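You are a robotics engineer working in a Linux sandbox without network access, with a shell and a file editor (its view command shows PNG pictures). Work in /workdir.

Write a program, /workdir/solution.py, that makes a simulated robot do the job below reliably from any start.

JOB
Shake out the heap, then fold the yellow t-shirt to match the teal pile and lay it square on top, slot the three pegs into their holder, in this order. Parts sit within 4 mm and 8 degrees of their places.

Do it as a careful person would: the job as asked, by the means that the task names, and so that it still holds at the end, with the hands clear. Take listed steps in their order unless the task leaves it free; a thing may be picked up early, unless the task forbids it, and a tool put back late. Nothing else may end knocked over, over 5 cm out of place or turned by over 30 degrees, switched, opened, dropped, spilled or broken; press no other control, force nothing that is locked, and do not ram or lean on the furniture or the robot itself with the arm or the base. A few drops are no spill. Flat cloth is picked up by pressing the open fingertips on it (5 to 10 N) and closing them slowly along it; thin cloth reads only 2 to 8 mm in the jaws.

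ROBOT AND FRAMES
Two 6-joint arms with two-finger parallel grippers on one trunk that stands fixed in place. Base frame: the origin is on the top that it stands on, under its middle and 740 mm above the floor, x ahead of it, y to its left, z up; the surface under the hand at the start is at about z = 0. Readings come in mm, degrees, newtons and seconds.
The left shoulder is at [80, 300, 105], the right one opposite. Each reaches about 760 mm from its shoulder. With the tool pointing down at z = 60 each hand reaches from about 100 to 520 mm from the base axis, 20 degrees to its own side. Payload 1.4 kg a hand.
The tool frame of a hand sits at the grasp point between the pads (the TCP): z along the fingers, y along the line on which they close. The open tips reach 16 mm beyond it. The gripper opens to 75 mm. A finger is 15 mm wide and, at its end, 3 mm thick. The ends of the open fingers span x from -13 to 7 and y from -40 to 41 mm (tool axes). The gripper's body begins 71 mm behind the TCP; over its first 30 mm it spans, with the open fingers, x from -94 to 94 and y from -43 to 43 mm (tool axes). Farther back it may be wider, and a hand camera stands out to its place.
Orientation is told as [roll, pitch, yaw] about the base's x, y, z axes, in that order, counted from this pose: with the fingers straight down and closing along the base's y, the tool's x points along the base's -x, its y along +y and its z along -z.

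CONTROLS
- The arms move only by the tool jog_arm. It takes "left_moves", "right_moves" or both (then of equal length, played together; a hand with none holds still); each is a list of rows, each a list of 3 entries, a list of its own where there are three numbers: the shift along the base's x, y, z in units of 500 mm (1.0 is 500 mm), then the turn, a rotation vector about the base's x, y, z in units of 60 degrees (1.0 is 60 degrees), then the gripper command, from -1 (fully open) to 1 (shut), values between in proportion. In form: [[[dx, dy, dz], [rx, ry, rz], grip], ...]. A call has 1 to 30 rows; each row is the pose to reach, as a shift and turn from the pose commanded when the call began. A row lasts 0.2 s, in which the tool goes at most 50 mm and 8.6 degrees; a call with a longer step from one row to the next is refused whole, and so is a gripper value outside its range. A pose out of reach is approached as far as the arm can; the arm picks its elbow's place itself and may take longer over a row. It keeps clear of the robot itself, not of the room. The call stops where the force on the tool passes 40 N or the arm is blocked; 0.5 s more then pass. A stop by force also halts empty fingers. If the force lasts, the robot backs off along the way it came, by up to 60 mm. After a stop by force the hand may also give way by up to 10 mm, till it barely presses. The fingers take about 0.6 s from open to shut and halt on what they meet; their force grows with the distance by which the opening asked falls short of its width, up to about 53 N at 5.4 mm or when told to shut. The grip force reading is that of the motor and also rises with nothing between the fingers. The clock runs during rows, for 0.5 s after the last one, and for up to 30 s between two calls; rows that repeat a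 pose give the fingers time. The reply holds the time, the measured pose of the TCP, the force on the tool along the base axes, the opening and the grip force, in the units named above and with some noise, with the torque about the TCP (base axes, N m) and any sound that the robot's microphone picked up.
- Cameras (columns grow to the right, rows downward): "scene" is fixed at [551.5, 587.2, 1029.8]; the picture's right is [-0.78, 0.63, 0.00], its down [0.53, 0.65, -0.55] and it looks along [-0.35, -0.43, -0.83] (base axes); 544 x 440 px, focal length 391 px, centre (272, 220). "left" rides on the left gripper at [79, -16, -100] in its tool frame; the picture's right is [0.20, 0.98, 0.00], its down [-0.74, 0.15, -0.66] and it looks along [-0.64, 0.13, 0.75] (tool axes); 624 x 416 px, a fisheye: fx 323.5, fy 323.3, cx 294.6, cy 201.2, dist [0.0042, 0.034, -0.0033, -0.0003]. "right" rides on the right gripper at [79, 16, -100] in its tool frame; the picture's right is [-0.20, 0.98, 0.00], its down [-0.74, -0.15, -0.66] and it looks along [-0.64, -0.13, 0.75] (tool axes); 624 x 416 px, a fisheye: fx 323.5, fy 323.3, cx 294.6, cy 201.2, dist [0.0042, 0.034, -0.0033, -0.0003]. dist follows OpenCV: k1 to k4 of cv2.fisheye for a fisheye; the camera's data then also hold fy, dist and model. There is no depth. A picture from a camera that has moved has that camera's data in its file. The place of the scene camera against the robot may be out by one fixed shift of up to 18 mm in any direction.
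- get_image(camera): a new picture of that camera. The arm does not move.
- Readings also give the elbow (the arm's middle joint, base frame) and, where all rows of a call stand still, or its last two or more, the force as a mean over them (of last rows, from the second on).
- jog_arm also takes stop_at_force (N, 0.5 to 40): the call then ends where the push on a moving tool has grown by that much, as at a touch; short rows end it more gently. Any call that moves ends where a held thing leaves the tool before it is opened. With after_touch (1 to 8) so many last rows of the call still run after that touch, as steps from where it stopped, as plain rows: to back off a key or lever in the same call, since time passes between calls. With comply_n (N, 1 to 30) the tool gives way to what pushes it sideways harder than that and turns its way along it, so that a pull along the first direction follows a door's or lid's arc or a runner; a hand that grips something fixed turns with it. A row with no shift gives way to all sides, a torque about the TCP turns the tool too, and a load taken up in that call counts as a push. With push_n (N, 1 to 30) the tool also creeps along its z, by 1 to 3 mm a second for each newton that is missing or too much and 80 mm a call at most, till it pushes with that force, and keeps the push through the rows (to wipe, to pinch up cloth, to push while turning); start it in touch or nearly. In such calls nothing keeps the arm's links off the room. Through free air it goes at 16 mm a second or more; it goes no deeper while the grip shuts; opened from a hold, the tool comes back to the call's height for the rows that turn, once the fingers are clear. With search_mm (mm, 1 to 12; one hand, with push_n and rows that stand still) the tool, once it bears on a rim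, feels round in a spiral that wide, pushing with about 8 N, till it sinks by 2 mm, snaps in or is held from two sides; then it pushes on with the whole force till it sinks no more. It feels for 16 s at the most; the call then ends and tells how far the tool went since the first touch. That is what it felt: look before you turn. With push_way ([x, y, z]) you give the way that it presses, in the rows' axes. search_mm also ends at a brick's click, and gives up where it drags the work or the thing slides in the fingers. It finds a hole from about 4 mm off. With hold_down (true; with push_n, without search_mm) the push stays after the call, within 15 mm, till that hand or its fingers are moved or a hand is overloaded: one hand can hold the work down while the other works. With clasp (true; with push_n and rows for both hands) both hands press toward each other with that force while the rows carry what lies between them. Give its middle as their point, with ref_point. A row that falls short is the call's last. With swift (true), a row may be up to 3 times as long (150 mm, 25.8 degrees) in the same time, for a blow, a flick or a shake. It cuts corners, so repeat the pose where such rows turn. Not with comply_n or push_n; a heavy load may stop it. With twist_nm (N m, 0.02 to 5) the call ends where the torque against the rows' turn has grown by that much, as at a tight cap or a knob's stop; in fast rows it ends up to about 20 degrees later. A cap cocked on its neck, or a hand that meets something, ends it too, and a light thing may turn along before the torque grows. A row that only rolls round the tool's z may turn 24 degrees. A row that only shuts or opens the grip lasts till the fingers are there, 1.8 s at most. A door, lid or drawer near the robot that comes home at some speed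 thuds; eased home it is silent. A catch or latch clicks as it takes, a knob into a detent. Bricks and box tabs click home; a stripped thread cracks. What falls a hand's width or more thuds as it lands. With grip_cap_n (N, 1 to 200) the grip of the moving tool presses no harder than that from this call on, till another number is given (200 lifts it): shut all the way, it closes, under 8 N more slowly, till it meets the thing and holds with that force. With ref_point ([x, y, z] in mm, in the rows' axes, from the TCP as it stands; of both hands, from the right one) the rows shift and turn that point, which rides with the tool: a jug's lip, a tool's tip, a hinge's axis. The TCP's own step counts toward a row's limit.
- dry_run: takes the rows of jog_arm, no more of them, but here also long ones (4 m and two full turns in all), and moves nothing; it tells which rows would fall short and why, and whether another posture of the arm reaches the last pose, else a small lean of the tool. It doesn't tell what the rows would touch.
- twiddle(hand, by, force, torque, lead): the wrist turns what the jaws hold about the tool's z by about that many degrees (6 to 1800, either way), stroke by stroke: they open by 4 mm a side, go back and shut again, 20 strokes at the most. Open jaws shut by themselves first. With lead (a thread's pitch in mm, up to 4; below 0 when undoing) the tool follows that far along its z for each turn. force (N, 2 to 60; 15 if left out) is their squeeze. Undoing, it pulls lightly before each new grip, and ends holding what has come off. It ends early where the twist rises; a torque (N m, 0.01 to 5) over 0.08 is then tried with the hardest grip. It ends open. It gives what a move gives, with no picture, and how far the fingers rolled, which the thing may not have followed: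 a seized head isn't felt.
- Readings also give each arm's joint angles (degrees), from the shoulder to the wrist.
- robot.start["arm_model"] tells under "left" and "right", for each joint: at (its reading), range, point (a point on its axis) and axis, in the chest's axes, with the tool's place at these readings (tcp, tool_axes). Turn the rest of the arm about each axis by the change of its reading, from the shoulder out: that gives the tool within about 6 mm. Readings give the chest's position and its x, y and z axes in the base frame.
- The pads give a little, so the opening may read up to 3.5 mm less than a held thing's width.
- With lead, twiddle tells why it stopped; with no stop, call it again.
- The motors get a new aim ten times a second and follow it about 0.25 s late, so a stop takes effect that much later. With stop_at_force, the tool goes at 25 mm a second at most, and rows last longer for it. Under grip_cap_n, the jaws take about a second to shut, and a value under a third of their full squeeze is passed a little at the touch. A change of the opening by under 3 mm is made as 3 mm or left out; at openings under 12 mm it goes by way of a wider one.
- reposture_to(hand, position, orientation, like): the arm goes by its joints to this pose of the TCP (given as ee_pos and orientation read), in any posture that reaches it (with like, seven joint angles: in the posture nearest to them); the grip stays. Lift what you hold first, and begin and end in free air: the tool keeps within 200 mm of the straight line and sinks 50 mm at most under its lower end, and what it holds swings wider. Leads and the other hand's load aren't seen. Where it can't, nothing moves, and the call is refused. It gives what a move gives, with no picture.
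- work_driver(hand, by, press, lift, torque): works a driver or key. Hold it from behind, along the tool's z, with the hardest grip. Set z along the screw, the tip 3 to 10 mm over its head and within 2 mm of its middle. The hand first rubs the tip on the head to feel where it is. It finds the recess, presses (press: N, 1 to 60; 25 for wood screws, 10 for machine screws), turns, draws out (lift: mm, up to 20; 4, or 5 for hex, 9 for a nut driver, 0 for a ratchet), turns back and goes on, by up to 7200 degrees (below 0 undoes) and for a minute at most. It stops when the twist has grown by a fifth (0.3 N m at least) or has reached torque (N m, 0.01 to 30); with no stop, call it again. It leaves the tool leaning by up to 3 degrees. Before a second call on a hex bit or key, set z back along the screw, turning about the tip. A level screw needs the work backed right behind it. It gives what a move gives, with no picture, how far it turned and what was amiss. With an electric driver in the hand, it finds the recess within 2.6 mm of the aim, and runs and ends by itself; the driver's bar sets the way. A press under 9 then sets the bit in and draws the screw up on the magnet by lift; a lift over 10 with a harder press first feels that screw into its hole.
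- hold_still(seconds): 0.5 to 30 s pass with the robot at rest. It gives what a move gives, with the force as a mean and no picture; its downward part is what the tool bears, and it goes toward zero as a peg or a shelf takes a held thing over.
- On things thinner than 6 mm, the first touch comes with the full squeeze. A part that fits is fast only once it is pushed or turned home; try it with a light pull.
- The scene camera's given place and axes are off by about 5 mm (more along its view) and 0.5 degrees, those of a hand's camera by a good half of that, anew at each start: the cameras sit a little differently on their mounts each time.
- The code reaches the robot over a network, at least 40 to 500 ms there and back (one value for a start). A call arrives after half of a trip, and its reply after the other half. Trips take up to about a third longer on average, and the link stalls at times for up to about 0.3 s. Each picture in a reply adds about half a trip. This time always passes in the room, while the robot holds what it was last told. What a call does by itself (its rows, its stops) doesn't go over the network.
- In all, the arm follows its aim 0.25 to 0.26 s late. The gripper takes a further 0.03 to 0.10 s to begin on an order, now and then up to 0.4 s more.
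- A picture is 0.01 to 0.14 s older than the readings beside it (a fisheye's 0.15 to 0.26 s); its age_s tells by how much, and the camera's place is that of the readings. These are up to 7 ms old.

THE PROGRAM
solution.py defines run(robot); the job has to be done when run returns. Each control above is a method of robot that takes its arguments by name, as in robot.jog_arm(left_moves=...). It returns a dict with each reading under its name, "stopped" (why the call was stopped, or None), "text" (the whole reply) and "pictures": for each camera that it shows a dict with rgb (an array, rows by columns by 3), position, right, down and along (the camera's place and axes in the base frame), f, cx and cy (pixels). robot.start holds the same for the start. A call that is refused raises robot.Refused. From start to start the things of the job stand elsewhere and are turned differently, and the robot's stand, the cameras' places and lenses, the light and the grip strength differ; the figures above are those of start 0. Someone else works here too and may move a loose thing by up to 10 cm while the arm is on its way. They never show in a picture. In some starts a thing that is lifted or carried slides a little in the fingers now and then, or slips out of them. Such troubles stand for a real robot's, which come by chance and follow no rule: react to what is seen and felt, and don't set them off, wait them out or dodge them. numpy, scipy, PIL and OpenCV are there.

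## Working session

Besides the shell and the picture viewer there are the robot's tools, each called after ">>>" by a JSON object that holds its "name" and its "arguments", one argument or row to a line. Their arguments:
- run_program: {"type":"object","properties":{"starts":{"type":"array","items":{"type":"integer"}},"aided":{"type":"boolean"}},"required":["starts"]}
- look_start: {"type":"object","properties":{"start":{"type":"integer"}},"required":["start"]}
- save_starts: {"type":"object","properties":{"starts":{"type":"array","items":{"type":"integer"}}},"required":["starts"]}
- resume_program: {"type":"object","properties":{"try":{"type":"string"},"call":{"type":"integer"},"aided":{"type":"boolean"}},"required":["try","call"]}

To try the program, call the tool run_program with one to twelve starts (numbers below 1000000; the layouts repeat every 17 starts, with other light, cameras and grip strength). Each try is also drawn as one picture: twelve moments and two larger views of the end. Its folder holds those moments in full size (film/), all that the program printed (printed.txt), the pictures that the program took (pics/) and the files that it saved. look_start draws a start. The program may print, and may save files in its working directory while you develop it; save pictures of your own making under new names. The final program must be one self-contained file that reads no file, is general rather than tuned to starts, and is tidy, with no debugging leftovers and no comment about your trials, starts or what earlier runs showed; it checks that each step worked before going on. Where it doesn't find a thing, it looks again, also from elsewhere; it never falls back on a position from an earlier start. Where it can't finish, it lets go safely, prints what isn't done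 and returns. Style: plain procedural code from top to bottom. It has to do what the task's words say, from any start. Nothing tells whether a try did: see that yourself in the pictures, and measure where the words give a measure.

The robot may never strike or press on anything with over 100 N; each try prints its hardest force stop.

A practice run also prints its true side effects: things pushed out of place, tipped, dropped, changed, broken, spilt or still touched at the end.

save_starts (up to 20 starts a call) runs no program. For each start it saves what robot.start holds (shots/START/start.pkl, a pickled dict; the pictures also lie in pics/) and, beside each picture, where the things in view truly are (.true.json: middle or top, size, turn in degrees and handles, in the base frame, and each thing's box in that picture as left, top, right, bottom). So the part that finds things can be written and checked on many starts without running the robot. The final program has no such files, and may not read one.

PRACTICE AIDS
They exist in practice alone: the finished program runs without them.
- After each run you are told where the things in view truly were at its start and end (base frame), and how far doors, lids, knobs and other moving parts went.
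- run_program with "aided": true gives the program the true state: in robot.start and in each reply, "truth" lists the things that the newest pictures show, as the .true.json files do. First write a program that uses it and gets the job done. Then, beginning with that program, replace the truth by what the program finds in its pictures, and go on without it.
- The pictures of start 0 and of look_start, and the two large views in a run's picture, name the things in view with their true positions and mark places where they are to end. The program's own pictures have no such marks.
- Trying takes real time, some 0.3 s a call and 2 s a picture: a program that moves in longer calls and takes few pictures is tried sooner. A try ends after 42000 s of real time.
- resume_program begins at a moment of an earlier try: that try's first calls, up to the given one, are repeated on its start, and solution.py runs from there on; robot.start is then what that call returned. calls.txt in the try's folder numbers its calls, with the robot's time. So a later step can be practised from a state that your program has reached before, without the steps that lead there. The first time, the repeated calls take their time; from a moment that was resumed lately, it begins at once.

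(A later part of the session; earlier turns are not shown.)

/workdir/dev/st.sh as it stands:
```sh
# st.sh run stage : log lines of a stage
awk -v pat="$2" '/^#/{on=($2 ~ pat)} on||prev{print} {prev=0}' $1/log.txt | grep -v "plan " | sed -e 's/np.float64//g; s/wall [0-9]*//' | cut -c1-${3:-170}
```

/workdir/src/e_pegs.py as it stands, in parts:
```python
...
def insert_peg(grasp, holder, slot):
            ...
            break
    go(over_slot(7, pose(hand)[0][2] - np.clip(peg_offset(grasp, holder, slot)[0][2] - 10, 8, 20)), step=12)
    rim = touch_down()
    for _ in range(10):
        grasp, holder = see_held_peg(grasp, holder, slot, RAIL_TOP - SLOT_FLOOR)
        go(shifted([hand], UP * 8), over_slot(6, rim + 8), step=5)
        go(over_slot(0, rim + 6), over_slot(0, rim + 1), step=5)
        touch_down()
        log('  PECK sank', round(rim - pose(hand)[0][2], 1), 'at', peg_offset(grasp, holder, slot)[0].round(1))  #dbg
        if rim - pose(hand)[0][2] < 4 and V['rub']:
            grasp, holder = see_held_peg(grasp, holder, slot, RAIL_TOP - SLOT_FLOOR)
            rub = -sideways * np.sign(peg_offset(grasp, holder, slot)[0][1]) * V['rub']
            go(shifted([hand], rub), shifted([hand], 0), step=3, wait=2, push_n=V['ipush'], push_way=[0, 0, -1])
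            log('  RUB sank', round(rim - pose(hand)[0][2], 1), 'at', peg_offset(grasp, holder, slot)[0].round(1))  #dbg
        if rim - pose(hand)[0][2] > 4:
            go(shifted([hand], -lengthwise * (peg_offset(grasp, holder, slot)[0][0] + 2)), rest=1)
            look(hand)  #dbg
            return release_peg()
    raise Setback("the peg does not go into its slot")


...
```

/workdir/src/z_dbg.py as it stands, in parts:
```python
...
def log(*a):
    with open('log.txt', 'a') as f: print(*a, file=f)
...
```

```bash
cd /workdir; for s in 1 4 8 13 15 16 12 2 3 5 0 6; do echo "== $s $(grep -o 'wall [0-9]*' runs/022_start$s/log.txt | tail -1)"; sh dev/st.sh runs/022_start$s slot_pegs 200 | grep -E "PECK|RUB|SETBACK|STOPPED|ground|stop" | sed -E 's/PECK sank/P/; s/RUB sank/R/; s/ at \[ *([-0-9.]+) +([-0-9.]+) .*/(\2)/; s/ground/\nG/; s/SETBACK the /!/' | tr '\n' ' ' | sed -E 's/  */ /g; s/ G/\n G/g; s/([PR]) -?0\.[0-9]/\1/g'; echo; done
```

```text
== 1 wall 1665

 G 8.3 delta 8.0 P(1.2) R 6.1(-4.7)
 G 8.7 delta 8.0 P(0.8) R 6.1(-5.2)
 G 9.6 delta 8.0 P(-0.4) R(2.1) P(0.2) R(0.8) P(-0.6) R(-0.7) P(1.1) R(2.6) P(-0.4) R(-3.4) P(0.1) R 5.8(-5.3) 
== 4 wall 2663

 G 13.9 delta 9.6 P(-0.6) R 7.1(-4.6)
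 G 16.0 delta 8.2 P(-0.5) R 6.8(-4.8)
 G 18.8 delta 9.5 P(-1.1) R(-1.1) P(-0.5) R(-0.5) P(0.4) R(0.2) P(0.4) R(0.8) P(0.3) R(-4.) P(-1.4) R(-2.1) P(-0.5) R(-2.7) P(1.) R(1.2) P(0.9) R(2.1) P(0.4) R(-1.1) !peg does not go into its slot
 G 2.1 delta 8.0 P(1.4) R(1.6) P(0.8) R(1.7) P(1.) R(1.1) P(0.1) R(-0.1) P(1.9) R(0.9) P(0.6) R(0.7) P(0.) R(0.7) P(1.1) R(0.6) P(1.2) R(1.4) P(0.9) R(1.) !peg does not go into its slot
 G 2.3 delta 6.6 P(0.6) R(0.7) P(1.6) R(1.) P(0.4) R(1.4) P(2.5) R(0.5) P(2.5) R(2.6) P(1.9) R(2.4) P(2.1) R 4.7(-2.) 
== 8 wall 2403

 G 9.3 delta 7.1 P(0.5) R 5.7(-9.5)
 G 9.6 delta 7.3 P(0.4) R 5.3(-5.9)
 G 16.4 delta 0.5
 G -0.2 delta 6.2 P(0.3) R(-1.7) P(0.7) R(0.3) P(0.9) R(-0.1) P(1.5) R(0.2) P(2.4) R(2.6) P(1.7) R(1.) P(1.2) R(0.9) P(1.5) R(0.5) P(1.4) R 4.3(-1.8)
 G 16.2 delta 0.3
 G 16.4 delta 0.6
 G -0.4 delta 8.0 P(0.7) R(-0.8) P(1.) R(0.7) P(1.1) R(0.6) P(2.) R(-0.) P(2.1) R(1.4) P 1.0(1.7) R(0.9) P(1.2) R(0.9) P(2.7) R(0.9) P(1.8) R(0.9) P(1.6) R(1.) !peg does not go into its slot STOPPED not all pegs are in the holder 
== 13 wall 1977

 G 13.1 delta 7.8 P(1.1) R(-1.4) P(1.) R(-1.1) P(1.9) R 6.1(-0.1)
 G 15.9 delta 7.6 P(-0.) R(-1.4) P(0.6) R(-1.1) P(2.) R(1.6) P(0.3) R 6.2(-4.2)
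 G 19.2 delta 6.9 P(0.1) R(-5.) P(1.7) R(2.8) P(2.) R(4.6) P(1.5) R(1.2) P(0.3) R(1.5) P(0.2) R(0.2) P(0.) R(0.1) P(0.5) R(0.5) P(-0.5) R 5.5(-3.3) 
== 15 wall 2031

 G 8.9 delta 8.1 P(0.7) R 6.9(-3.4)
 G 9.5 delta 10.0 P(-0.) R 7.6(6.2)
 G 10.3 delta 5.3 P 3.0(-0.9) R 2.4(-2.4) P(1.5) R(3.5) P(0.2) R 2.4(-3.3) P(2.3) R(-3.6) P(-1.) R(2.9) P(-0.2) R 2.8(5.) P 3.0(0.6) R 2.8(-1.4) P 1.0(0.3) R 1.0(-0.5) P(1.3) R(2.7) P 2.6(0.3) R 2.3(-5.8) !peg does not go into its slot
 G -0.3 delta 8.2 P(1.2) R 1.0(-1.8) P(3.8) R 6.0(-0.3) 
== 16 wall 2734

 G 11.4 delta 7.1 P(0.8) R 5.3(-5.8)
 G 11.2 delta 7.5 P(0.4) R(-2.4) P(1.2) R(-0.2) P(1.5) R(0.8) P(1.3) R(0.5) P(1.) R(-0.2) P(1.9) R(0.6) P(1.4) R(1.) P(0.6) R(1.2) P(1.8) R(1.5) P(1.) R(0.9) !peg does not go into its slot
 G 0.2 delta 5.9 P(2.) R 4.7(-2.7)
 G 17.6 delta 0.6
 G 0.6 delta 7.9 P(1.1) R(0.3) P(0.5) R(0.3) P(1.5) R(0.3) P(0.9) R(0.4) P(2.3) R(0.4) P(1.5) R(0.8) P(0.7) R(0.3) P(1.3) R(0.4) P(0.7) R(0.4) P(0.9) R(0.8) !peg does not go into its slot
 G 0.4 delta 7.8 P(1.6) R 5.7(-3.3)
 G 18.5 delta 1.1 STOPPED not all pegs are in the holder 
== 12 wall 1357

 G 7.1 delta 6.3 P 5.2(-0.)
 G 7.4 delta 8.7 P(-1.3) R 4.5(5.1)
 G 8.3 delta 6.6 P(0.8) R 5.2(-7.3) 
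== 2 wall 1557

 G 10.2 delta 7.7 P(-0.3) R 6.4(-4.6)
 G 12.4 delta 7.1 P(-0.3) R 5.0(-4.8)
 G 14.7 delta 8.2 !holder is not where it was seen
 G 0.0 delta 8.5 P -1.0(-0.4) R 6.5(-4.5) 
== 3 wall 1239

 G 12.1 delta 10.9 P(-0.6) R 7.4(-6.6)
 G 14.5 delta 10.4 P(0.1) R 7.7(-4.9)
 G 17.8 delta 7.9 P(0.9) R 5.4(-4.6) 
== 5 wall 1463

 G 9.9 delta 8.9 P 7.9(-1.3)
 G 11.3 delta 8.2 P(-0.2) R 6.0(-7.2)
 G 13.5 delta 9.9 P(-1.6) !holder is not where it was seen
 G -0.1 delta 7.2 P(1.7) R 5.9(-5.3) 
== 0 wall 1174

 G 7.5 delta 8.6 P(1.2) R 6.3(-4.4)
 G 7.9 delta 8.2 P(0.5) R 6.3(-7.7)
 G 9.0 delta 7.4 P 6.3(-0.9) 
== 6 wall 1433

 G 7.4 delta 10.9 P(0.4) R 7.6(-7.7)
 G 7.4 delta 7.1 P(-0.9) R(2.5) P 6.3(0.8)
 G 8.0 delta 7.4 P 1.0(-0.8) R 7.1(6.7) 
```

```bash
cd /workdir && cat > dev/pegerr.py <<'E'
import sys,re,numpy as np,ast
for d in sys.argv[1:]:
    print('==',d); T=None; out=[]; H=None
    for l in open(d+'/log.txt'):
        m=re.match(r"  TRUTH #(\d+) (\(.*)",l)
        if m: T=ast.literal_eval('['+m[2].replace(') (','),(')+']'); n=m[1]
        if l.startswith('  holder'): H=l.split('misfit')[1].strip()
        if l.startswith('  ground'): out.append('\n')
        m=re.match(r"  held 8 \[(.*?)\] (\S+) misfit (\S+)",l)
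        if m and T:
            h=[t for t in T if t[0]=='peg h']; p=[t for t in T if t[0]=='red p']
            if not h: continue
            h=h[0]; p=max(p,key=lambda t:t[1][2]); a=np.radians(h[2]-90); dd=np.subtract(p[1],h[1])[:2]
            u,v=dd@[np.cos(a),np.sin(a)],dd@[-np.sin(a),np.cos(a)]; v-=30*np.round(v/30); e=[float(x) for x in m[1].split()]
            out.append('#%s e(%.0f %.1f %.0f) t(%.0f %.1f %.0f z%d)|'%(n,e[0],e[1],float(m[2]),u,v,p[2]-h[2],p[1][2]))
    print(' '.join(out)[:int(1500)])
E
python dev/pegerr.py runs/022_start{4,16,8,13,1}
```

```text
== runs/022_start4

 #227 e(6 7.6 -0) t(6 7.0 -1 z25)| #231 e(-1 1.8 0) t(1 1.0 0 z24)| 
 #255 e(5 7.4 -0) t(5 7.0 -1 z25)| #259 e(1 2.0 0) t(1 1.0 -1 z24)| 
 #283 e(24 2.2 -1) t(-19 7.0 -1 z25)| #288 e(5 4.0 1) t(-40 6.0 0 z25)| #290 e(10 -4.3 0) t(-38 -2.0 0 z25)| #294 e(4 4.7 0) t(-42 5.0 -1 z25)| #296 e(8 -4.5 -0) t(-39 -3.0 -1 z25)| #301 e(6 5.7 -0) t(-42 5.0 -1 z25)| #303 e(7 -3.9 -0) t(-39 -3.0 -1 z25)| #308 e(2 4.3 1) t(-42 3.0 0 z25)| #310 e(4 -2.1 0) t(-41 -3.0 0 z25)| #315 e(4 3.3 0) t(-41 2.0 0 z25)| #317 e(8 -8.9 0) t(-38 -8.0 0 z25)| #322 e(3 3.6 0) t(-42 2.0 0 z25)| #324 e(6 -6.9 -0) t(-38 -5.0 0 z25)| #329 e(3 4.0 0) t(-40 4.0 0 z25)| #331 e(6 -7.7 -0) t(-38 -6.0 0 z25)| #335 e(4 5.9 0) t(-40 5.0 0 z25)| #337 e(6 -2.6 0) t(-38 -2.0 0 z25)| #341 e(4 4.6 -0) t(-40 4.0 0 z25)| #343 e(6 -0.0 0) t(-39 -0.3 -1 z25)| #347 e(2 3.1 -0) t(-41 2.7 -1 z25)| 
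 #376 e(4 6.9 0) t(4 6.9 0 z25)| #380 e(3 3.7 -0) t(3 4.0 -1 z25)| #382 e(2 -0.3 -0) t(2 -1.0 -1 z24)| #386 e(4 2.9 0) t(4 2.9 0 z25)| #388 e(4 -0.3 0) t(4 -1.1 0 z24)| #392 e(4 3.5 -0) t(5 2.9 -1 z25)| #394 e(4 -0.7 -0) t(4 -1.1 -1 z24)| #398 e(4 2.1 -0) t(4 2.9 -1 z25)| #400 e(4 -0.9 -0) t(4 -1.0 0 z24)| #404 e(5 3.8 0) t(5 4.0 0 z25)| #406 e(5 -0.9 0) t(6 -1.0 0 z24)| #410 e(4 2.7 -0) t(4 3.0 0 z25)| #412 e(5 -1.0 0) t(5 -1.0 0 z24)| #416 e(6 2.1 -0) t(6 3.0 0 z25)| #418 e(6 -0.9 -0) t(6 -1.0 0 z24)| #422 e(4 3.1 -0) t(4 3.0 0 z25)| #424 e(4 -0.9 -0) t(5 -1.0 0 z24)| #428 e(3 3.7 -0) t(3 3.0 0 z25)| #430 e(4 -1.0 -0) t(4 -1.0 0 z24)|
== runs/022_start16

 #228 e(4 6.6 -0) t(3 7.0 0 z25)| #232 e(2 2.0 -0) t(2 2.0 0 z24)| 
 #258 e(2 7.8 -0) t(2 8.0 0 z25)| #262 e(2 1.4 -0) t(3 1.0 0 z25)| #264 e(4 -1.2 -0) t(4 -1.0 0 z24)| #269 e(3 3.4 -0) t(3 4.0 0 z25)| #271 e(5 -0.9 -0) t(5 -1.0 1 z24)| #275 e(4 3.6 -0) t(4 4.0 0 z25)| #277 e(6 -1.0 -0) t(6 -1.0 1 z24)| #281 e(4 4.2 -0) t(4 4.0 1 z25)| #283 e(5 -0.2 0) t(5 0.0 1 z24)| #288 e(4 3.3 -0) t(4 3.0 1 z25)| #290 e(6 -1.1 -0) t(7 -1.1 0 z24)| #295 e(3 3.8 -1) t(3 3.9 0 z25)| #297 e(4 -0.6 -0) t(4 -1.1 0 z24)| #302 e(4 3.2 -0) t(3 2.9 0 z25)| #304 e(5 -0.4 0) t(6 -0.1 0 z24)| #308 e(4 3.2 -0) t(4 2.9 0 z25)| #310 e(6 -1.3 -0) t(5 -1.1 0 z24)| #315 e(4 4.0 -0) t(4 3.9 0 z25)| #317 e(5 0.1 0) t(5 -0.1 0 z24)| #321 e(4 3.0 -0) t(4 2.9 0 z25)| 
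 #350 e(3 8.3 0) t(3 9.0 1 z25)| #354 e(2 3.7 0) t(2 5.0 0 z25)| 
 
 #395 e(2 7.8 0) t(2 7.9 1 z25)| #399 e(2 2.9 0) t(3 3.9 1 z25)| #401 e(4 -1.5 -0) t(4 -1.2 0 z24)| #405 e(5 2.9 -0) t(5 3.8 1 z25)| #407 e(5 -1.4 -0) t(6 -1.2 1 z24)| #411 e(4 3.7 0) t(5 3.8 1 z25)| #413 e(7 -1.3 -0) t(7 -0.3 1 z24)| #417 e(5 2.8 0) t(5 3.8 1 z25)| #419 e(5 -1.5 -0) t(5 -1.3 0 z24)| #424 e(4 3.8 0) t(5 4.7 0 z25)| #426 e(6 -1.6 -0) t(5 -1.3 0 z24)| #430 e(3 4.0 -0) t(3 4.8 0 z25)| #432 e(4 -1.3 -0) t(4 -1.3 0 z24)| #437 e(3 2.8 -0) t(3 2.8 0 z25)| #439 e(4 -1.4 -0) t(4 -1.3 0 z24)| #443 e(4 3.6 -0) t(4 3.8 0 z25)| #445 e(5 -1.5 -0) t(4 -1.3 0 z24)| #449 e(4 2.6 0) t(4 3.8 1 z25)| #451 e(3 -1.5 -0) t(3 -1.2 1 z24)| #455 e(5 3.4 -0) t(5 3.7 1 z25)| 
 #482 e(3 7.1 
== runs/022_start8

 #226 e(7 6.3 0) t(6 6.5 0 z25)| #230 e(2 0.3 -0) t(1 1.1 -1 z24)| 
 #253 e(8 6.1 -0) t(7 5.6 0 z25)| #257 e(4 1.9 -0) t(2 2.2 -1 z25)| 
 
 #296 e(5 7.2 0) t(4 7.3 0 z25)| #300 e(3 0.6 -1) t(3 1.1 -1 z24)| #302 e(4 -1.6 -1) t(2 -0.9 0 z24)| #306 e(5 3.2 0) t(4 3.3 1 z25)| #308 e(5 -1.4 -0) t(4 -1.8 0 z24)| #312 e(4 3.2 -0) t(3 3.2 1 z25)| #314 e(4 -1.5 -1) t(3 -1.9 0 z24)| #319 e(4 4.3 1) t(3 4.1 1 z25)| #321 e(5 -1.6 -1) t(4 -0.9 0 z24)| #326 e(5 5.4 1) t(4 6.2 1 z25)| #328 e(5 0.2 0) t(5 0.2 1 z24)| #332 e(4 4.4 0) t(2 5.1 0 z25)| #334 e(3 -1.5 -1) t(2 -0.9 -1 z24)| #338 e(4 4.2 0) t(3 5.1 0 z25)| #340 e(4 -1.7 -1) t(3 -0.9 0 z24)| #344 e(6 4.3 0) t(4 5.1 1 z25)| #346 e(6 -1.7 -0) t(4 -0.9 0 z24)| #350 e(4 4.7 0) t(2 5.0 0 z25)| 
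 
 
 #406 e(4 6.6 0) t(4 7.1 0 z25)| #410 e(3 0.4 -0) t(3 1.1 0 z25)| #412 e(3 -1.3 -0) t(3 -0.9 0 z24)| #417 e(3 3.1 0) t(3 3.1 0 z25)| #419 e(4 -1.8 -1) t(3 -0.9 0 z24)| #423 e(3 3.9 0) t(2 5.1 1 z25)| #425 e(3 -1.5 -0) t(3 -1.0 0 z24)| #429 e(3 3.9 0) t(2 4.0 0 z25)| #431 e(3 -1.3 -0) t(3 -1.0 0 z24)| #435 e(2 4.8 -0) t(2 6.0 0 z25)| #437 e(3 -1.4 -0) t(3 -1.0 0 z24)| #442 e(5 4.2 -0) t(4 5.1 0 z25)| #444 e(5 -1.5 -0) t(5 -0.9 0 z24)| #449 e(4 3.9 0) t(3 4.1 0 z25)| #451 e(4 -1.4 -0) t(4 -0.9 0 z24)| #456 e(3 5.1 -0) t(2 5.0 0 z25)| #458 e(4 -1.4 -0) t(4 -0.9 0 z24)| #463 e(4 4.4 -0) t(3 5.1 0 z25)| #465 e(4 -1.4 -0) t(4 -1.9 0 z24)| #469 e(5 4.0 0) t(4 4.1 1 z25)|
== runs/022_start13

 #227 e(2 6.5 -0) t(4 6.2 -1 z25)| #231 e(2 3.7 -0) t(3 4.1 -1 z25)| #233 e(1 -4.5 -0) t(2 -3.9 -1 z24)| #237 e(3 3.7 0) t(3 4.1 -1 z25)| #239 e(2 -4.7 0) t(3 -3.9 -1 z25)| #243 e(1 5.2 0) t(2 5.1 -1 z25)| 
 #265 e(0 6.5 -0) t(1 6.0 0 z25)| #269 e(1 2.2 -0) t(2 2.1 -1 z25)| #271 e(0 -4.2 -0) t(1 -3.9 0 z24)| #275 e(3 3.7 -0) t(4 4.2 0 z25)| #277 e(4 -4.7 -0) t(4 -3.8 0 z25)| #282 e(4 5.5 0) t(4 6.2 0 z25)| #284 e(3 -1.8 -0) t(4 -0.9 -1 z25)| #288 e(1 3.7 0) t(2 4.1 -1 z25)| 
 #311 e(10 8.3 5) t(4 5.2 0 z25)| #315 e(-3 0.0 -6) t(-4 0.8 -7 z25)| #317 e(-1 -8.2 -6) t(-2 -7.1 -7 z25)| #321 e(9 6.9 4) t(5 5.2 0 z25)| #323 e(6 -1.2 -1) t(5 -0.8 0 z25)| #328 e(8 8.2 5) t(3 5.1 0 z25)| #330 e(6 -0.3 0) t(4 0.1 0 z25)| #335 e(6 5.2 1) t(3 4.1 0 z25)| #337 e(7 -3.5 -2) t(5 -0.8 0 z25)| #342 e(5 5.1 2) t(2 5.0 1 z25)| #344 e(4 -1.3 -1) t(4 0.1 1 z24)| #348 e(5 3.9 1) t(4 5.0 1 z25)| #350 e(5 -1.6 -1) t(3 -0.1 0 z25)| #354 e(5 4.3 2) t(3 5.0 1 z25)| #356 e(4 -1.5 -1) t(3 -0.1 0 z25)| #361 e(6 4.6 1) t(5 3.8 2 z25)| #363 e(8 -0.1 0) t(5 -0.3 1 z25)| #368 e(5 3.6 1) t(3 2.8 0 z25)|
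== runs/022_start1

 #225 e(6 4.0 -0) t(5 4.4 -1 z25)| #229 e(2 3.3 -0) t(1 4.1 -1 z25)| 
 #251 e(6 5.7 -0) t(4 6.3 -1 z25)| #255 e(2 2.0 -0) t(-0 2.0 0 z25)| 
 #279 e(11 5.4 0) t(5 4.4 -1 z25)| #283 e(2 -2.9 -4) t(-1 0.8 -2 z25)| #285 e(7 7.4 1) t(1 6.0 -2 z25)| #289 e(3 -2.7 -2) t(-4 -1.5 -2 z25)| #291 e(5 4.8 0) t(-3 2.7 -3 z25)| #296 e(0 -4.2 -3) t(-6 -3.7 -3 z25)| #298 e(0 -2.2 -6) t(-5 1.5 -3 z25)| #302 e(2 -3.1 -1) t(-3 1.7 2 z25)| #304 e(7 11.6 5) t(-0 9.9 3 z25)| #309 e(2 -5.3 -4) t(-1 -2.2 -2 z24)| #311 e(2 -4.2 -5) t(-0 -1.1 -3 z24)| #315 e(7 1.7 3) t(0 1.9 2 z25)|
```

```bash
cd /workdir; ls; wc -l src/*; ls runs | tail -30
```

```text
dev
old
pics
runs
shots
solution.py
src
start0
  282 src/a_arm.py
  204 src/b_see.py
    1 src/build.sh
  213 src/c_cloth.py
  359 src/d_shirt.py
  339 src/e_pegs.py
   96 src/fake.py
   11 src/fk.py
    1 src/ids.py
   50 src/job11.py
   32 src/job13.py
   58 src/job14.py
   48 src/job15.py
   18 src/job16.py
   32 src/job17.py
   11 src/job18.py
   41 src/job19.py
   41 src/z_dbg.py
 1837 total
020_start12
020_start3
020_start4
020_start5
020_start6
020_start7
021_start0
021_start1
021_start12
021_start13
021_start15
021_start16
021_start2
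021_start3
021_start4
021_start5
021_start6
021_start8
022_start0
022_start1
022_start12
022_start13
022_start15
022_start16
022_start2
022_start3
022_start4
022_start5
022_start6
022_start8
```

```bash
cd /workdir; cat src/a_arm.py src/b_see.py
```

```text
from itertools import product

import cv2
import numpy as np
from scipy.optimize import least_squares
from scipy.spatial.transform import Rotation as Rot

HANDS = ("left", "right")
SIDE = {"left": 1, "right": -1}
OTHER = {"left": "right", "right": "left"}
BASE = {"left": np.array([60.0, 300.0]), "right": np.array([60.0, -300.0])}
TOOL_DOWN = np.diag([-1.0, 1.0, -1.0])
TIP = np.array([-3.0, 0.0, 16.0])  # middle of the fingertips, in the tool frame
WRIST_TO_TIP = TIP + [43.5, 0, 166.5]
UP = np.array([0.0, 0.0, 1.0])
AHEAD = np.array([1.0, 0.0])
JOINT_RANGE = np.array([[-140, -84, 28, -83, -83, -113], [140, 114, 168, 83, 83, 113]])
# Balls that stand for the left arm (the right one mirrors y): link, centre in the link's frame, radius.
BALLS = np.array([
    [0, 0, 0, 137, 50], [0, 0, -10, 262, 58], [1, 0, -5, 70, 39], [1, 0, -5, 125, 25], [1, 0, -7, 180, 24],
    [1, -5, -19, 265, 22], [2, 0, -25, 49, 20], [2, -78, 0, 79, 30], [2, -35, 0, 79, 25], [3, 7, -13, 36, 20],
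    [4, 8, 0, -83, 30], [4, -82, -38, -92, 14], [4, -88, 35, -92, 12], [4, 81, -23, -135, 14],
    [4, 70, 26, -98, 10], [4, -45, 0, -100, 25], [4, 3, 0, -10, 14]])
RADII = BALLS[:, 4]
ALONG_EDGE = (1, 0.12, 0.12)  # cloth bends freely about the fingertips' edge, the tool's x
SAME_SLOPE = ((0.15, 1, 0.15), (0.15, 1, 0.15), (0.15, 13, 0.15))  # the jaws close as steeply as asked
SAME_FACING = ((0.2, 0.1, 0.1), (0.5, 8, 0.5), (0.2, 0.1, 0.1))  # what hangs from the jaws keeps facing the robot

state = {}  # the robot, its newest readings and the openings asked of the jaws


class Setback(Exception):
    """A step did not work out."""


# ---------------------------------------------------------------- geometry

def unit(v):
    v = np.asarray(v, float)
    return v / (np.linalg.norm(v) + 1e-12)


def at(p, z):
    return np.array([p[0], p[1], z], float)


def left_of(d):
    return np.array([-d[1], d[0]])


def angle(d):
    return np.degrees(np.arctan2(d[1], d[0]))


def heading(degrees):
    return np.array([np.cos(np.radians(degrees)), np.sin(np.radians(degrees))])


def turn(axis, degrees):
    """Rotations about one axis."""
    return Rot.from_rotvec(np.multiply.outer(np.radians(degrees), unit(axis))).as_matrix()


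def tilt(lean):
    """Turn that leans the fingertips along `lean`, by its length in degrees."""
    return turn([lean[1], -lean[0], 0], np.hypot(*lean))


def tool(yaw, lean=(0, 0)):
    return tilt(lean) @ turn(UP, yaw) @ TOOL_DOWN


def axes_from(x, z):
    """Tool axes with this x, and z as near to the given one as that allows."""
    x = unit(x)
    z = unit(z - x * (x @ z))
    return np.column_stack([x, np.cross(z, x), z])


def turn_between(Ra, Rb):
    return np.degrees(Rot.from_matrix(Rb @ Ra.T).as_rotvec())


def between(a, b, t):
    """The pose a share t of the way from a to b. A pose is (place of the fingertips, tool axes as columns)."""
    return a[0] + (b[0] - a[0]) * t, cv2.Rodrigues(np.radians(turn_between(a[1], b[1])) * t)[0] @ a[1]


# ---------------------------------------------------------------- arm model

def joints(hand, p, R):
    """Joint angles for a pose or a stack of poses. Beyond reach the elbow bends backward."""
    wrist = p - R @ WRIST_TO_TIP - at(BASE[hand], 105)
    swing = np.arctan2(wrist[..., 1], wrist[..., 0])
    cos, sin = np.cos(swing)[..., None], np.sin(swing)[..., None]
    out, left, up = cos * R[..., 0, :] + sin * R[..., 1, :], cos * R[..., 1, :] - sin * R[..., 0, :], R[..., 2, :]
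    pitch = np.arctan2(out[..., 2], up[..., 2]) % (2 * np.pi)
    r = np.hypot(wrist[..., 0], wrist[..., 1]) - 20 - 73.9 * np.sin(pitch)
    h = wrist[..., 2] - 73.9 * np.cos(pitch)
    c = (r * r + h * h - 264 ** 2 - 252.2 ** 2) / (2 * 264 * 252.2)
    bend = np.arccos(np.clip(c, -1, 1)) - np.maximum(0, c - 1)
    shoulder = np.arctan2(r, h) - np.arctan2(252.2 * np.sin(bend), 264 + 252.2 * np.cos(bend))
    elbow = bend + np.radians(13.77)
    x = out * np.cos(pitch)[..., None] - up * np.sin(pitch)[..., None]
    return np.degrees(np.stack([swing, shoulder, elbow, pitch - shoulder - elbow,
                                np.arcsin(np.clip(left[..., 2], -1, 1)), np.arctan2(-x[..., 1], x[..., 0])], -1))


def frames(hand, q):
    """Origins and axes of the links for a stack of joint angles; the last one is the tool's pose."""
    x, y, z = np.eye(3)
    swing = turn(z, q[:, 0])
    upper, fore, wrist = [swing @ turn(y, a) for a in (q[:, 1], q[:, 1:3].sum(1) - 13.77, q[:, 1:4].sum(1))]
    neck = wrist @ turn(x, -q[:, 4])
    axes = [upper, fore, wrist, neck, neck @ turn(z, q[:, 5])]
    steps = [at(BASE[hand], 105) + 20 * swing @ x, 264 * upper @ z, 252.2 * fore @ z, 73.9 * wrist @ z,
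             axes[4] @ WRIST_TO_TIP]
    return np.cumsum(steps, 0), np.array(axes)


def balls(hand, q):
    """Centres of the arm's balls, for each row of joint angles."""
    origins, axes = frames(hand, np.atleast_2d(q))
    link = BALLS[:, 0]
    return np.swapaxes(origins[link], 0, 1) + np.einsum("bnij,bj->nbi", axes[link], BALLS[:, 1:4] * [1, SIDE[hand], 1])


def gap(a, b):
    """Least distance between two arms, given by their balls."""
    return (np.linalg.norm(a[:, :, None] - b[:, None], axis=-1) - RADII[:, None] - RADII).min((1, 2))


def strain(hand, q, other, floor):
    """By how much postures break the joints' ranges or come too near the arm's own axis, the table,
    the trunk or the other arm."""
    own = balls(hand, q)
    shoulder, elbow, pitch = np.radians([q[:, 1], q[:, 1:3].sum(1) - 13.77, q[:, 1:4].sum(1)])
    excess = [
        (12 - 264 * np.sin(shoulder) - 252.2 * np.sin(elbow) - 73.9 * np.sin(pitch)) / 4,
        np.maximum(JOINT_RANGE[0] - q, q - JOINT_RANGE[1]).max(1),
        np.minimum(q[:, 2] - 123, q[:, 2] + 0.35 * q[:, 3] - 146),
        (50 - q[:, 2]) / 12,
        (floor + 6 + RADII - own[..., 2])[:, :-1].max(1),
        (58 + RADII - np.linalg.norm(own[..., :2], axis=-1)).max(1),
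        (105 + RADII - np.linalg.norm(own - at(BASE[OTHER[hand]], 50), axis=-1)).max(1),
        np.zeros(len(q)) if other is None else (40 - gap(own, other)) / 2]
    return (np.maximum(0, excess) ** 2).sum(0)


def plan(wishes, care=1, floor=0, before=None):
    """Tool axes, as near to each hand's wish as the arms can take them.

    A wish is (places, axes). `care` weighs the errors of the axes' components (base axes by tool axes);
    `before` holds the poses just before, to whose joint angles the new ones keep close.
    """
    dice = np.random.default_rng(0)
    best = {h: (before or wishes)[h][1] for h in wishes}
    arms = {h: None if h in wishes else balls(h, joints(h, *pose(h))) for h in HANDS}
    total = {}
    for spread in (30, 22, 15, 10, 6, 3, 1.5):
        for h, (places, wish) in wishes.items():
            turns = Rot.from_rotvec(dice.normal(0, spread, (120 if before else 500, 3)), degrees=True).as_matrix()
            R = np.concatenate([[best[h], wish], turns @ best[h]])
            cost = ((R - wish) ** 2 * care).sum((1, 2))
            for p in np.atleast_2d(places):
                q = joints(h, p, R)
                cost += strain(h, q, arms[OTHER[h]], floor) / 30 + (np.maximum(0, abs(q[:, 4]) - 55) / 50) ** 2
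            if before:
                cost += (((q - joints(h, *before[h])) / 55) ** 4).sum(1)
            best[h], arms[h], total[h] = R[cost.argmin()], balls(h, q[cost.argmin()]), cost.min()
    return best, sum(total.values())


def planned(stations, care, floor=0):
    """Stations (dicts of the hands' wished poses), cut short and given axes that the arms can take."""
    done = [{h: pose(h) for h in stations[0]}]
    for a, b in zip(done[:1] + list(stations), stations):
        count = 1 + int(max(max(np.linalg.norm(b[h][0] - a[h][0]) / 70,
                                np.linalg.norm(turn_between(a[h][1], b[h][1])) / 25) for h in b))
        for t in np.linspace(0, 1, count + 1)[1:]:
            wishes = {h: between(a[h], b[h], t) for h in b}
            axes, cost = plan(wishes, care, floor, done[-1])
            done.append({h: (wishes[h][0], axes[h]) for h in b})
            trace(done[-1], wishes, cost)  #dbg
    return done[1:]


# ---------------------------------------------------------------- moving

def reading(hand, name):
    return state["readings"][hand + "_" + name]


def pose(hand):
    R = Rot.from_euler("xyz", reading(hand, "orientation"), degrees=True).as_matrix() @ TOOL_DOWN
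    return np.array(reading(hand, "ee_pos"), float) + R @ TIP, R


def play(rows, **options):
    """Play each hand's rows of (place, axes, opening); tells why they were stopped, if they were."""
    count = len(next(iter(rows.values())))
    for first in range(0, count, 30):
        moves = {}
        for hand, own in rows.items():
            p0, R0 = own[first - 1][:2] if first else pose(hand)
            moves[hand + "_moves"] = [
                [((p - R @ TIP - p0 + R0 @ TIP) / 500).tolist(), (turn_between(R0, R) / 60).tolist(),
                 float(np.clip(1 - opening / 37.5, -1, 1))]
                for p, R, opening in own[first:first + 30]]
            state["opening"][hand] = own[first:first + 30][-1][2]
        state["readings"] = state["robot"].jog_arm(**moves, **options)
        note(rows)  #dbg
        if state["readings"]["stopped"]:
            return state["readings"]["stopped"]
    return None


def go(*stations, step=46, opening=None, wait=0, rest=0, **options):
    """Straight moves through stations (dicts of the hands' poses), in rows of at most `step` mm,
    with `wait` rows at the first station and `rest` rows at the last."""
    path = [{h: pose(h) for h in stations[0]}, *stations]
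    degrees = 20 if options.get("swift") else 8
    total = np.cumsum([0] + [1e-6 + max(
        max(np.linalg.norm(b[h][0] - b[h][1] @ TIP - a[h][0] + a[h][1] @ TIP) / step,
            np.linalg.norm(turn_between(a[h][1], b[h][1])) / degrees) for h in a) for a, b in zip(path, path[1:])])
    marks = np.interp(np.linspace(0, total[-1], int(total[-1]) + 2)[1:], total, np.arange(len(path)))
    rows = {h: [] for h in path[0]}
    for mark in sorted([*marks, *[1] * wait, *[marks[-1]] * rest]):
        i = min(int(mark), len(path) - 2)
        for h, own in rows.items():
            own.append((*between(path[i][h], path[i + 1][h], mark - i),
                        state["opening"][h] if opening is None else opening))
    return play(rows, **options)


def shifted(hands, shift):
    """The hands' poses, moved by one shift."""
    return {h: (pose(h)[0] + shift, pose(h)[1]) for h in hands}


def fly(goals, above=120, opening=None):
    """Quick moves of empty hands by their joints at a safe height, one after the other where they would meet."""
    ends = [{h: pose(h) for h in goals}, goals]
    if max(np.linalg.norm((goals[h][0] - pose(h)[0])[:2]) + np.linalg.norm(turn_between(goals[h][1], pose(h)[1]))
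           for h in goals) < 50:
        return go(goals, opening=opening, rest=1)
    raised = []
    for end in ends:
        wishes = {h: (at(p, max(p[2], above)), R) for h, (p, R) in end.items()}
        axes = plan(wishes, floor=above - 40)[0]
        raised.append({h: (wishes[h][0], axes[h]) for h in goals})
    first, last = [{h: joints(h, *end.get(h, pose(h))) for h in HANDS} for end in raised]
    t = np.linspace(0, 1, 25)
    routes = []
    for share, lead in ((1, "left"), (0.7, "left"), (0.7, "right"), (0.5, "left"), (0.5, "right")):
        q = {h: first[h] + np.outer(np.clip((t if h == lead else t - 1 + share) / share, 0, 1), last[h] - first[h])
             for h in HANDS}
        routes.append((sum(strain(h, q[h], balls(OTHER[h], q[OTHER[h]]), 0).max() for h in goals) - 40 * share, q))
    log('  fly', [round(r[0]) for r in routes])  #dbg
    tools = {h: [part[-1] for part in frames(h, q)] for h, q in min(routes, key=lambda r: r[0])[1].items()}
    middle = [{h: (at(tools[h][0][i], max(tools[h][0][i][2], above)), tools[h][1][i]) for h in goals}
              for i in range(len(t))]
    return go(*middle, goals, step=100, opening=opening, rest=1, swift=True)


def park(centre=(340, 0), radius=260):
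    """Put the arms where they hide least of a patch of the table from the scene camera."""
    eye = np.array(state["robot"].start["pictures"]["scene"]["position"], float)
    spots = np.array([at(centre + r * radius * heading(a), 0) for r in (0.5, 1) for a in range(0, 360, 15)])
    sight = (eye - spots) / np.linalg.norm(eye - spots, axis=1)[:, None]
    goals = {}
    for hand in HANDS:
        options = []
        for swing, r in product((70, 100, 130), (250, 380)):
            out = heading(SIDE[hand] * swing)
            goal = at(BASE[hand] + r * out, 150), tool(angle(out), out * 12)
            miss = np.linalg.norm(np.cross(balls(hand, joints(hand, *goal))[0, :, None] - spots, sight), axis=-1)
            options.append(((miss < np.maximum(RADII, 45)[:, None] + 25).any(0).sum() + swing / 100 + r / 1000, goal))
        goals[hand] = min(options, key=lambda o: o[0])[1]
    fly(goals, above=140)


# ---------------------------------------------------------------- seeing

def look(camera):
    reply = state["robot"].get_image(camera=camera)
    keep(camera, reply)  #dbg
    return reply["pictures"][camera]


def project(picture, points):
    axes = np.array([picture["right"], picture["down"], picture["along"]], float)
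    q = (points - np.array(picture["position"], float)) @ axes.T
    if "dist" in picture:
        r = np.hypot(q[..., 0], q[..., 1]) + 1e-9
        theta = np.arctan2(r, q[..., 2])
        scale = theta * np.polyval(list(picture["dist"])[::-1] + [1], theta ** 2) / r
    else:
        scale = 1 / np.maximum(q[..., 2], 1)
    return (picture["cx"] + picture["f"] * q[..., 0] * scale,
            picture["cy"] + picture.get("fy", picture["f"]) * q[..., 1] * scale)


def grid(centre, half, step, along=AHEAD):
    """Places on the table, row by row along `along`; `half` is the half length and half width."""
    s, t = np.meshgrid(*[np.arange(-v, v + step / 2, step) for v in np.broadcast_to(half, 2)], indexing="ij")
    return np.asarray(centre[:2], float) + s[..., None] * along + t[..., None] * left_of(along)


def sample(picture, points):
    """The picture's colours at a grid of points; black where it does not show them."""
    u, v = project(picture, points)
    smooth = cv2.GaussianBlur(np.asarray(picture["rgb"], np.float32), (0, 0), 0.6)
    return cv2.remap(smooth, u.astype(np.float32), v.astype(np.float32), cv2.INTER_LINEAR)


def top_view(picture, places, z):
    return sample(picture, np.dstack([places, np.full(places.shape[:2], float(z))]))


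def disc(pixels):
    return cv2.getStructuringElement(cv2.MORPH_ELLIPSE, (int(pixels) | 1, int(pixels) | 1))


def morph(mask, operation, pixels):
    return cv2.morphologyEx(mask.astype(np.uint8), operation, disc(pixels)) > 0


def yellowness(view):
    r, g, b = view[..., 0], view[..., 1], view[..., 2]
    return np.where(r > g - 12, (g - b - 0.7 * (r - g)) / (g + 60), 0)


def yellow(view, step):
    """Yellow cloth, with the narrow highlights on it that the camera shows as white."""
    cloth = yellowness(view) > 0.11
    white = (view[..., :2].min(-1) > 246) & ~cloth
    narrow = white & ~morph(morph(white, cv2.MORPH_OPEN, 24 / step), cv2.MORPH_DILATE, 16 / step)
    return cloth | (narrow & morph(cloth, cv2.MORPH_DILATE, 20 / step))


def teal(view, step):
    r, g, b = view[..., 0], view[..., 1], view[..., 2]
    return (g - r > 0.13 * (g + 40)) & (b - r > 0.72 * (g - r))


def patches(picture, colour, centre, half, step, heights):
    """Points of the table under each thing of a colour that fills these heights; the largest comes first."""
    places = grid(centre, half, step)
    views = [top_view(picture, places, z) for z in heights]
    mask = morph(np.all([colour(v, step) for v in views], 0), cv2.MORPH_OPEN, 4 / step)
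    weight = np.clip(yellowness(views[0]) - 0.15, 0.001, 0.1) if colour is yellow else mask
    found = []
    for outline in cv2.findContours(mask.astype(np.uint8), cv2.RETR_EXTERNAL, cv2.CHAIN_APPROX_NONE)[0]:
        if cv2.contourArea(outline) * step ** 2 > 120:
            found.append(cv2.drawContours(np.zeros(mask.shape, np.uint8), [outline], -1, 1, -1) > 0)
    return [places[inside] for inside in sorted(found, key=lambda inside: -weight[inside].sum())]


def in_view(picture, hand, places, z):
    """Which places a hand's picture shows, clear of its own fingers."""
    p, R = pose(hand)
    free = np.zeros(np.shape(picture["rgb"]), np.float32)
    free[2:-90, 2:-2] = 1
    for side in (1, -1):
        corners = [(x, side * (reading(hand, "grip_width") / 2 + y), depth) for depth, width, thickness in
                   ((2, 10, 5), (-35, 15, 12), (-75, 22, 28)) for x in (-width, width) for y in (-2, thickness)]
        pixels = np.column_stack(project(picture, p + np.array(corners) @ R.T)).astype(np.int32)
        cv2.fillConvexPoly(free, cv2.convexHull(pixels), (0, 0, 0))
    return top_view(dict(picture, rgb=free), places, z)[..., 0] > 0.99


def raster(points, centre, half, step, along=AHEAD):
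    """Which cells of a grid hold points."""
    mask = np.zeros(grid(centre, half, step).shape[:2], bool)
    cells = np.rint(((points - centre[:2]) @ np.column_stack([along, left_of(along)]) + half) / step).astype(int)
    cells = cells[((cells >= 0) & (cells < mask.shape)).all(1)]
    mask[cells[:, 0], cells[:, 1]] = True
    return mask


def offset(picture, hand, colour, heights, outline, p, guess):
    """By how much a hand's picture shows a known outline shifted around p, and how well the two agree then."""
    step, half, reach = 2.5, 100, 45
    places = grid(p + guess, half, step)
    seen = np.all([colour(top_view(picture, places, z), step) for z in heights], 0)
    weight = np.exp(-((places - p - guess) ** 2).sum(-1) / 2 / 55 ** 2)
    weight *= np.all([in_view(picture, hand, places, z) for z in heights], 0)
    known = raster(outline, p, half + reach, step)
    agreed = cv2.matchTemplate(np.float32(2 * known - 1), np.float32((2 * seen - 1) * weight), cv2.TM_CCORR)
    agreed /= weight.sum() + 1
    shifts = -grid((0, 0), reach, step)
    best = np.unravel_index((agreed - (shifts ** 2).sum(-1) / 150 ** 2).argmax(), agreed.shape)
    return guess + shifts[best], agreed[best]


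def footprint(*search):
    return (patches(*search) + [np.zeros((0, 2))])[0]


def nearby(points, p, radius):
    return points[np.linalg.norm(points - p[:2], axis=1) < radius]


def tip_of(points, out):
    reach = points @ out
    return points[reach > reach.max() - 3].mean(0)


def corner_of(points, side, end):
    """Where a thing's side and end meet; `side` and `end` point outward, at right angles."""
    p = tip_of(points, unit(side + end))
    for _ in range(2):
        back, inward = (p - points) @ end, (p - points) @ side
        along_side = points[(back > 12) & (back < 36)]
        along_end = points[(inward > 6) & (inward < 32)]
        if min(len(along_side), len(along_end)) < 10:
            break
        p = side * np.percentile(along_side @ side, 99) + end * np.percentile(along_end @ end, 99)
    return p


def farthest_pair(points):
    hull = cv2.convexHull(points.astype(np.float32))[:, 0].astype(float)
    apart = np.linalg.norm(hull[:, None] - hull, axis=-1)
    return hull[list(np.unravel_index(apart.argmax(), apart.shape))]


def box_of(points, toward=AHEAD):
    """Middle, axis (the one nearest to `toward`), length and width of the tightest box."""
    centre, _, degrees = cv2.minAreaRect(points.astype(np.float32))
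    axis = max((heading(degrees + k) for k in (0, 90, 180, 270)), key=lambda d: d @ toward)
    return np.array(centre), axis, np.ptp(points @ axis), np.ptp(points @ left_of(axis))


def see_shirt(thick=6):
    """The shirt's footprint in the scene camera, with the arms out of the way."""
    park()
    points = footprint(look("scene"), yellow, (350, 60), (300, 560), 2, (thick / 2,))
    if len(points) < 2000:
        raise Setback("the yellow shirt is not in sight")
    return points


def look_down(hand, target, height):
    """A picture from as nearly straight above `target` as the hand's camera gets."""
    start = state["robot"].start["pictures"][hand]
    p0, R0 = state["start pose"][hand]
    mount = R0.T @ (np.array(start["position"]) - p0)
    sight = R0.T @ unit(np.array(start["along"]) - 0.15 * np.array(start["down"]))
    out = unit(target[:2] - BASE[hand])
    other = balls(OTHER[hand], joints(OTHER[hand], *pose(OTHER[hand])))
    options = []
    for back, aside in product(range(-80, 400, 40), (0, -60, 60)):
        eye = target + at(left_of(out) * aside - out * back, height)
        R = turn(target - eye, np.arange(0, 360, 10)) @ Rot.align_vectors([unit(target - eye)], [sight])[0].as_matrix()
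        p = eye - R @ mount
        q = joints(hand, p, R)
        cost = np.hypot(back, aside) + 0.3 * abs(q[:, 5]) + 10 * strain(hand, q, other, 100)
        options.append((cost.min(), p[cost.argmin()], R[cost.argmin()]))
    fly({hand: min(options, key=lambda o: o[0])[1:]}, above=170, opening=75)
    go(shifted([hand], 0))
    return look(hand)


def neckline(picture, hand, centre, half, opening, z):
    """How clearly a hand's picture shows the front collar's arc, open toward `opening`, and where."""
    places = grid(centre, np.add(half, 70), 1, opening)
    view = top_view(picture, places, z)
    cloth = morph(yellow(view, 1) & in_view(picture, hand, places, z), cv2.MORPH_ERODE, 9)
    shade = np.log(view[..., 1] + view[..., 2] + 20)
    s, t = np.mgrid[-12:13, -12:13]
    scores = []
    for depth in (42, 54, 66):
        lines = []
        for u in np.linspace(-0.9, 0.9, 11):
            normal = unit([1, -2 * u * depth / 55])
            across, along = (s * normal[0] + t * normal[1]) / 1.3, (s * normal[1] - t * normal[0]) / 4.5
            kernel = (across ** 2 - 1) * np.exp(-(across ** 2 + along ** 2) / 2)
            dark = cv2.dilate(cv2.filter2D(shade, -1, kernel - kernel.mean()) * cloth, disc(7))
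            lines.append(np.roll(dark, (-round(depth * u * u), -round(55 * u)), (0, 1))[70:-70, 70:-70])
        scores.append(np.percentile(lines, 25, axis=0))
    score = np.max(scores, 0)
    return score.max(), places[70:-70, 70:-70][np.unravel_index(score.argmax(), score.shape)]
```

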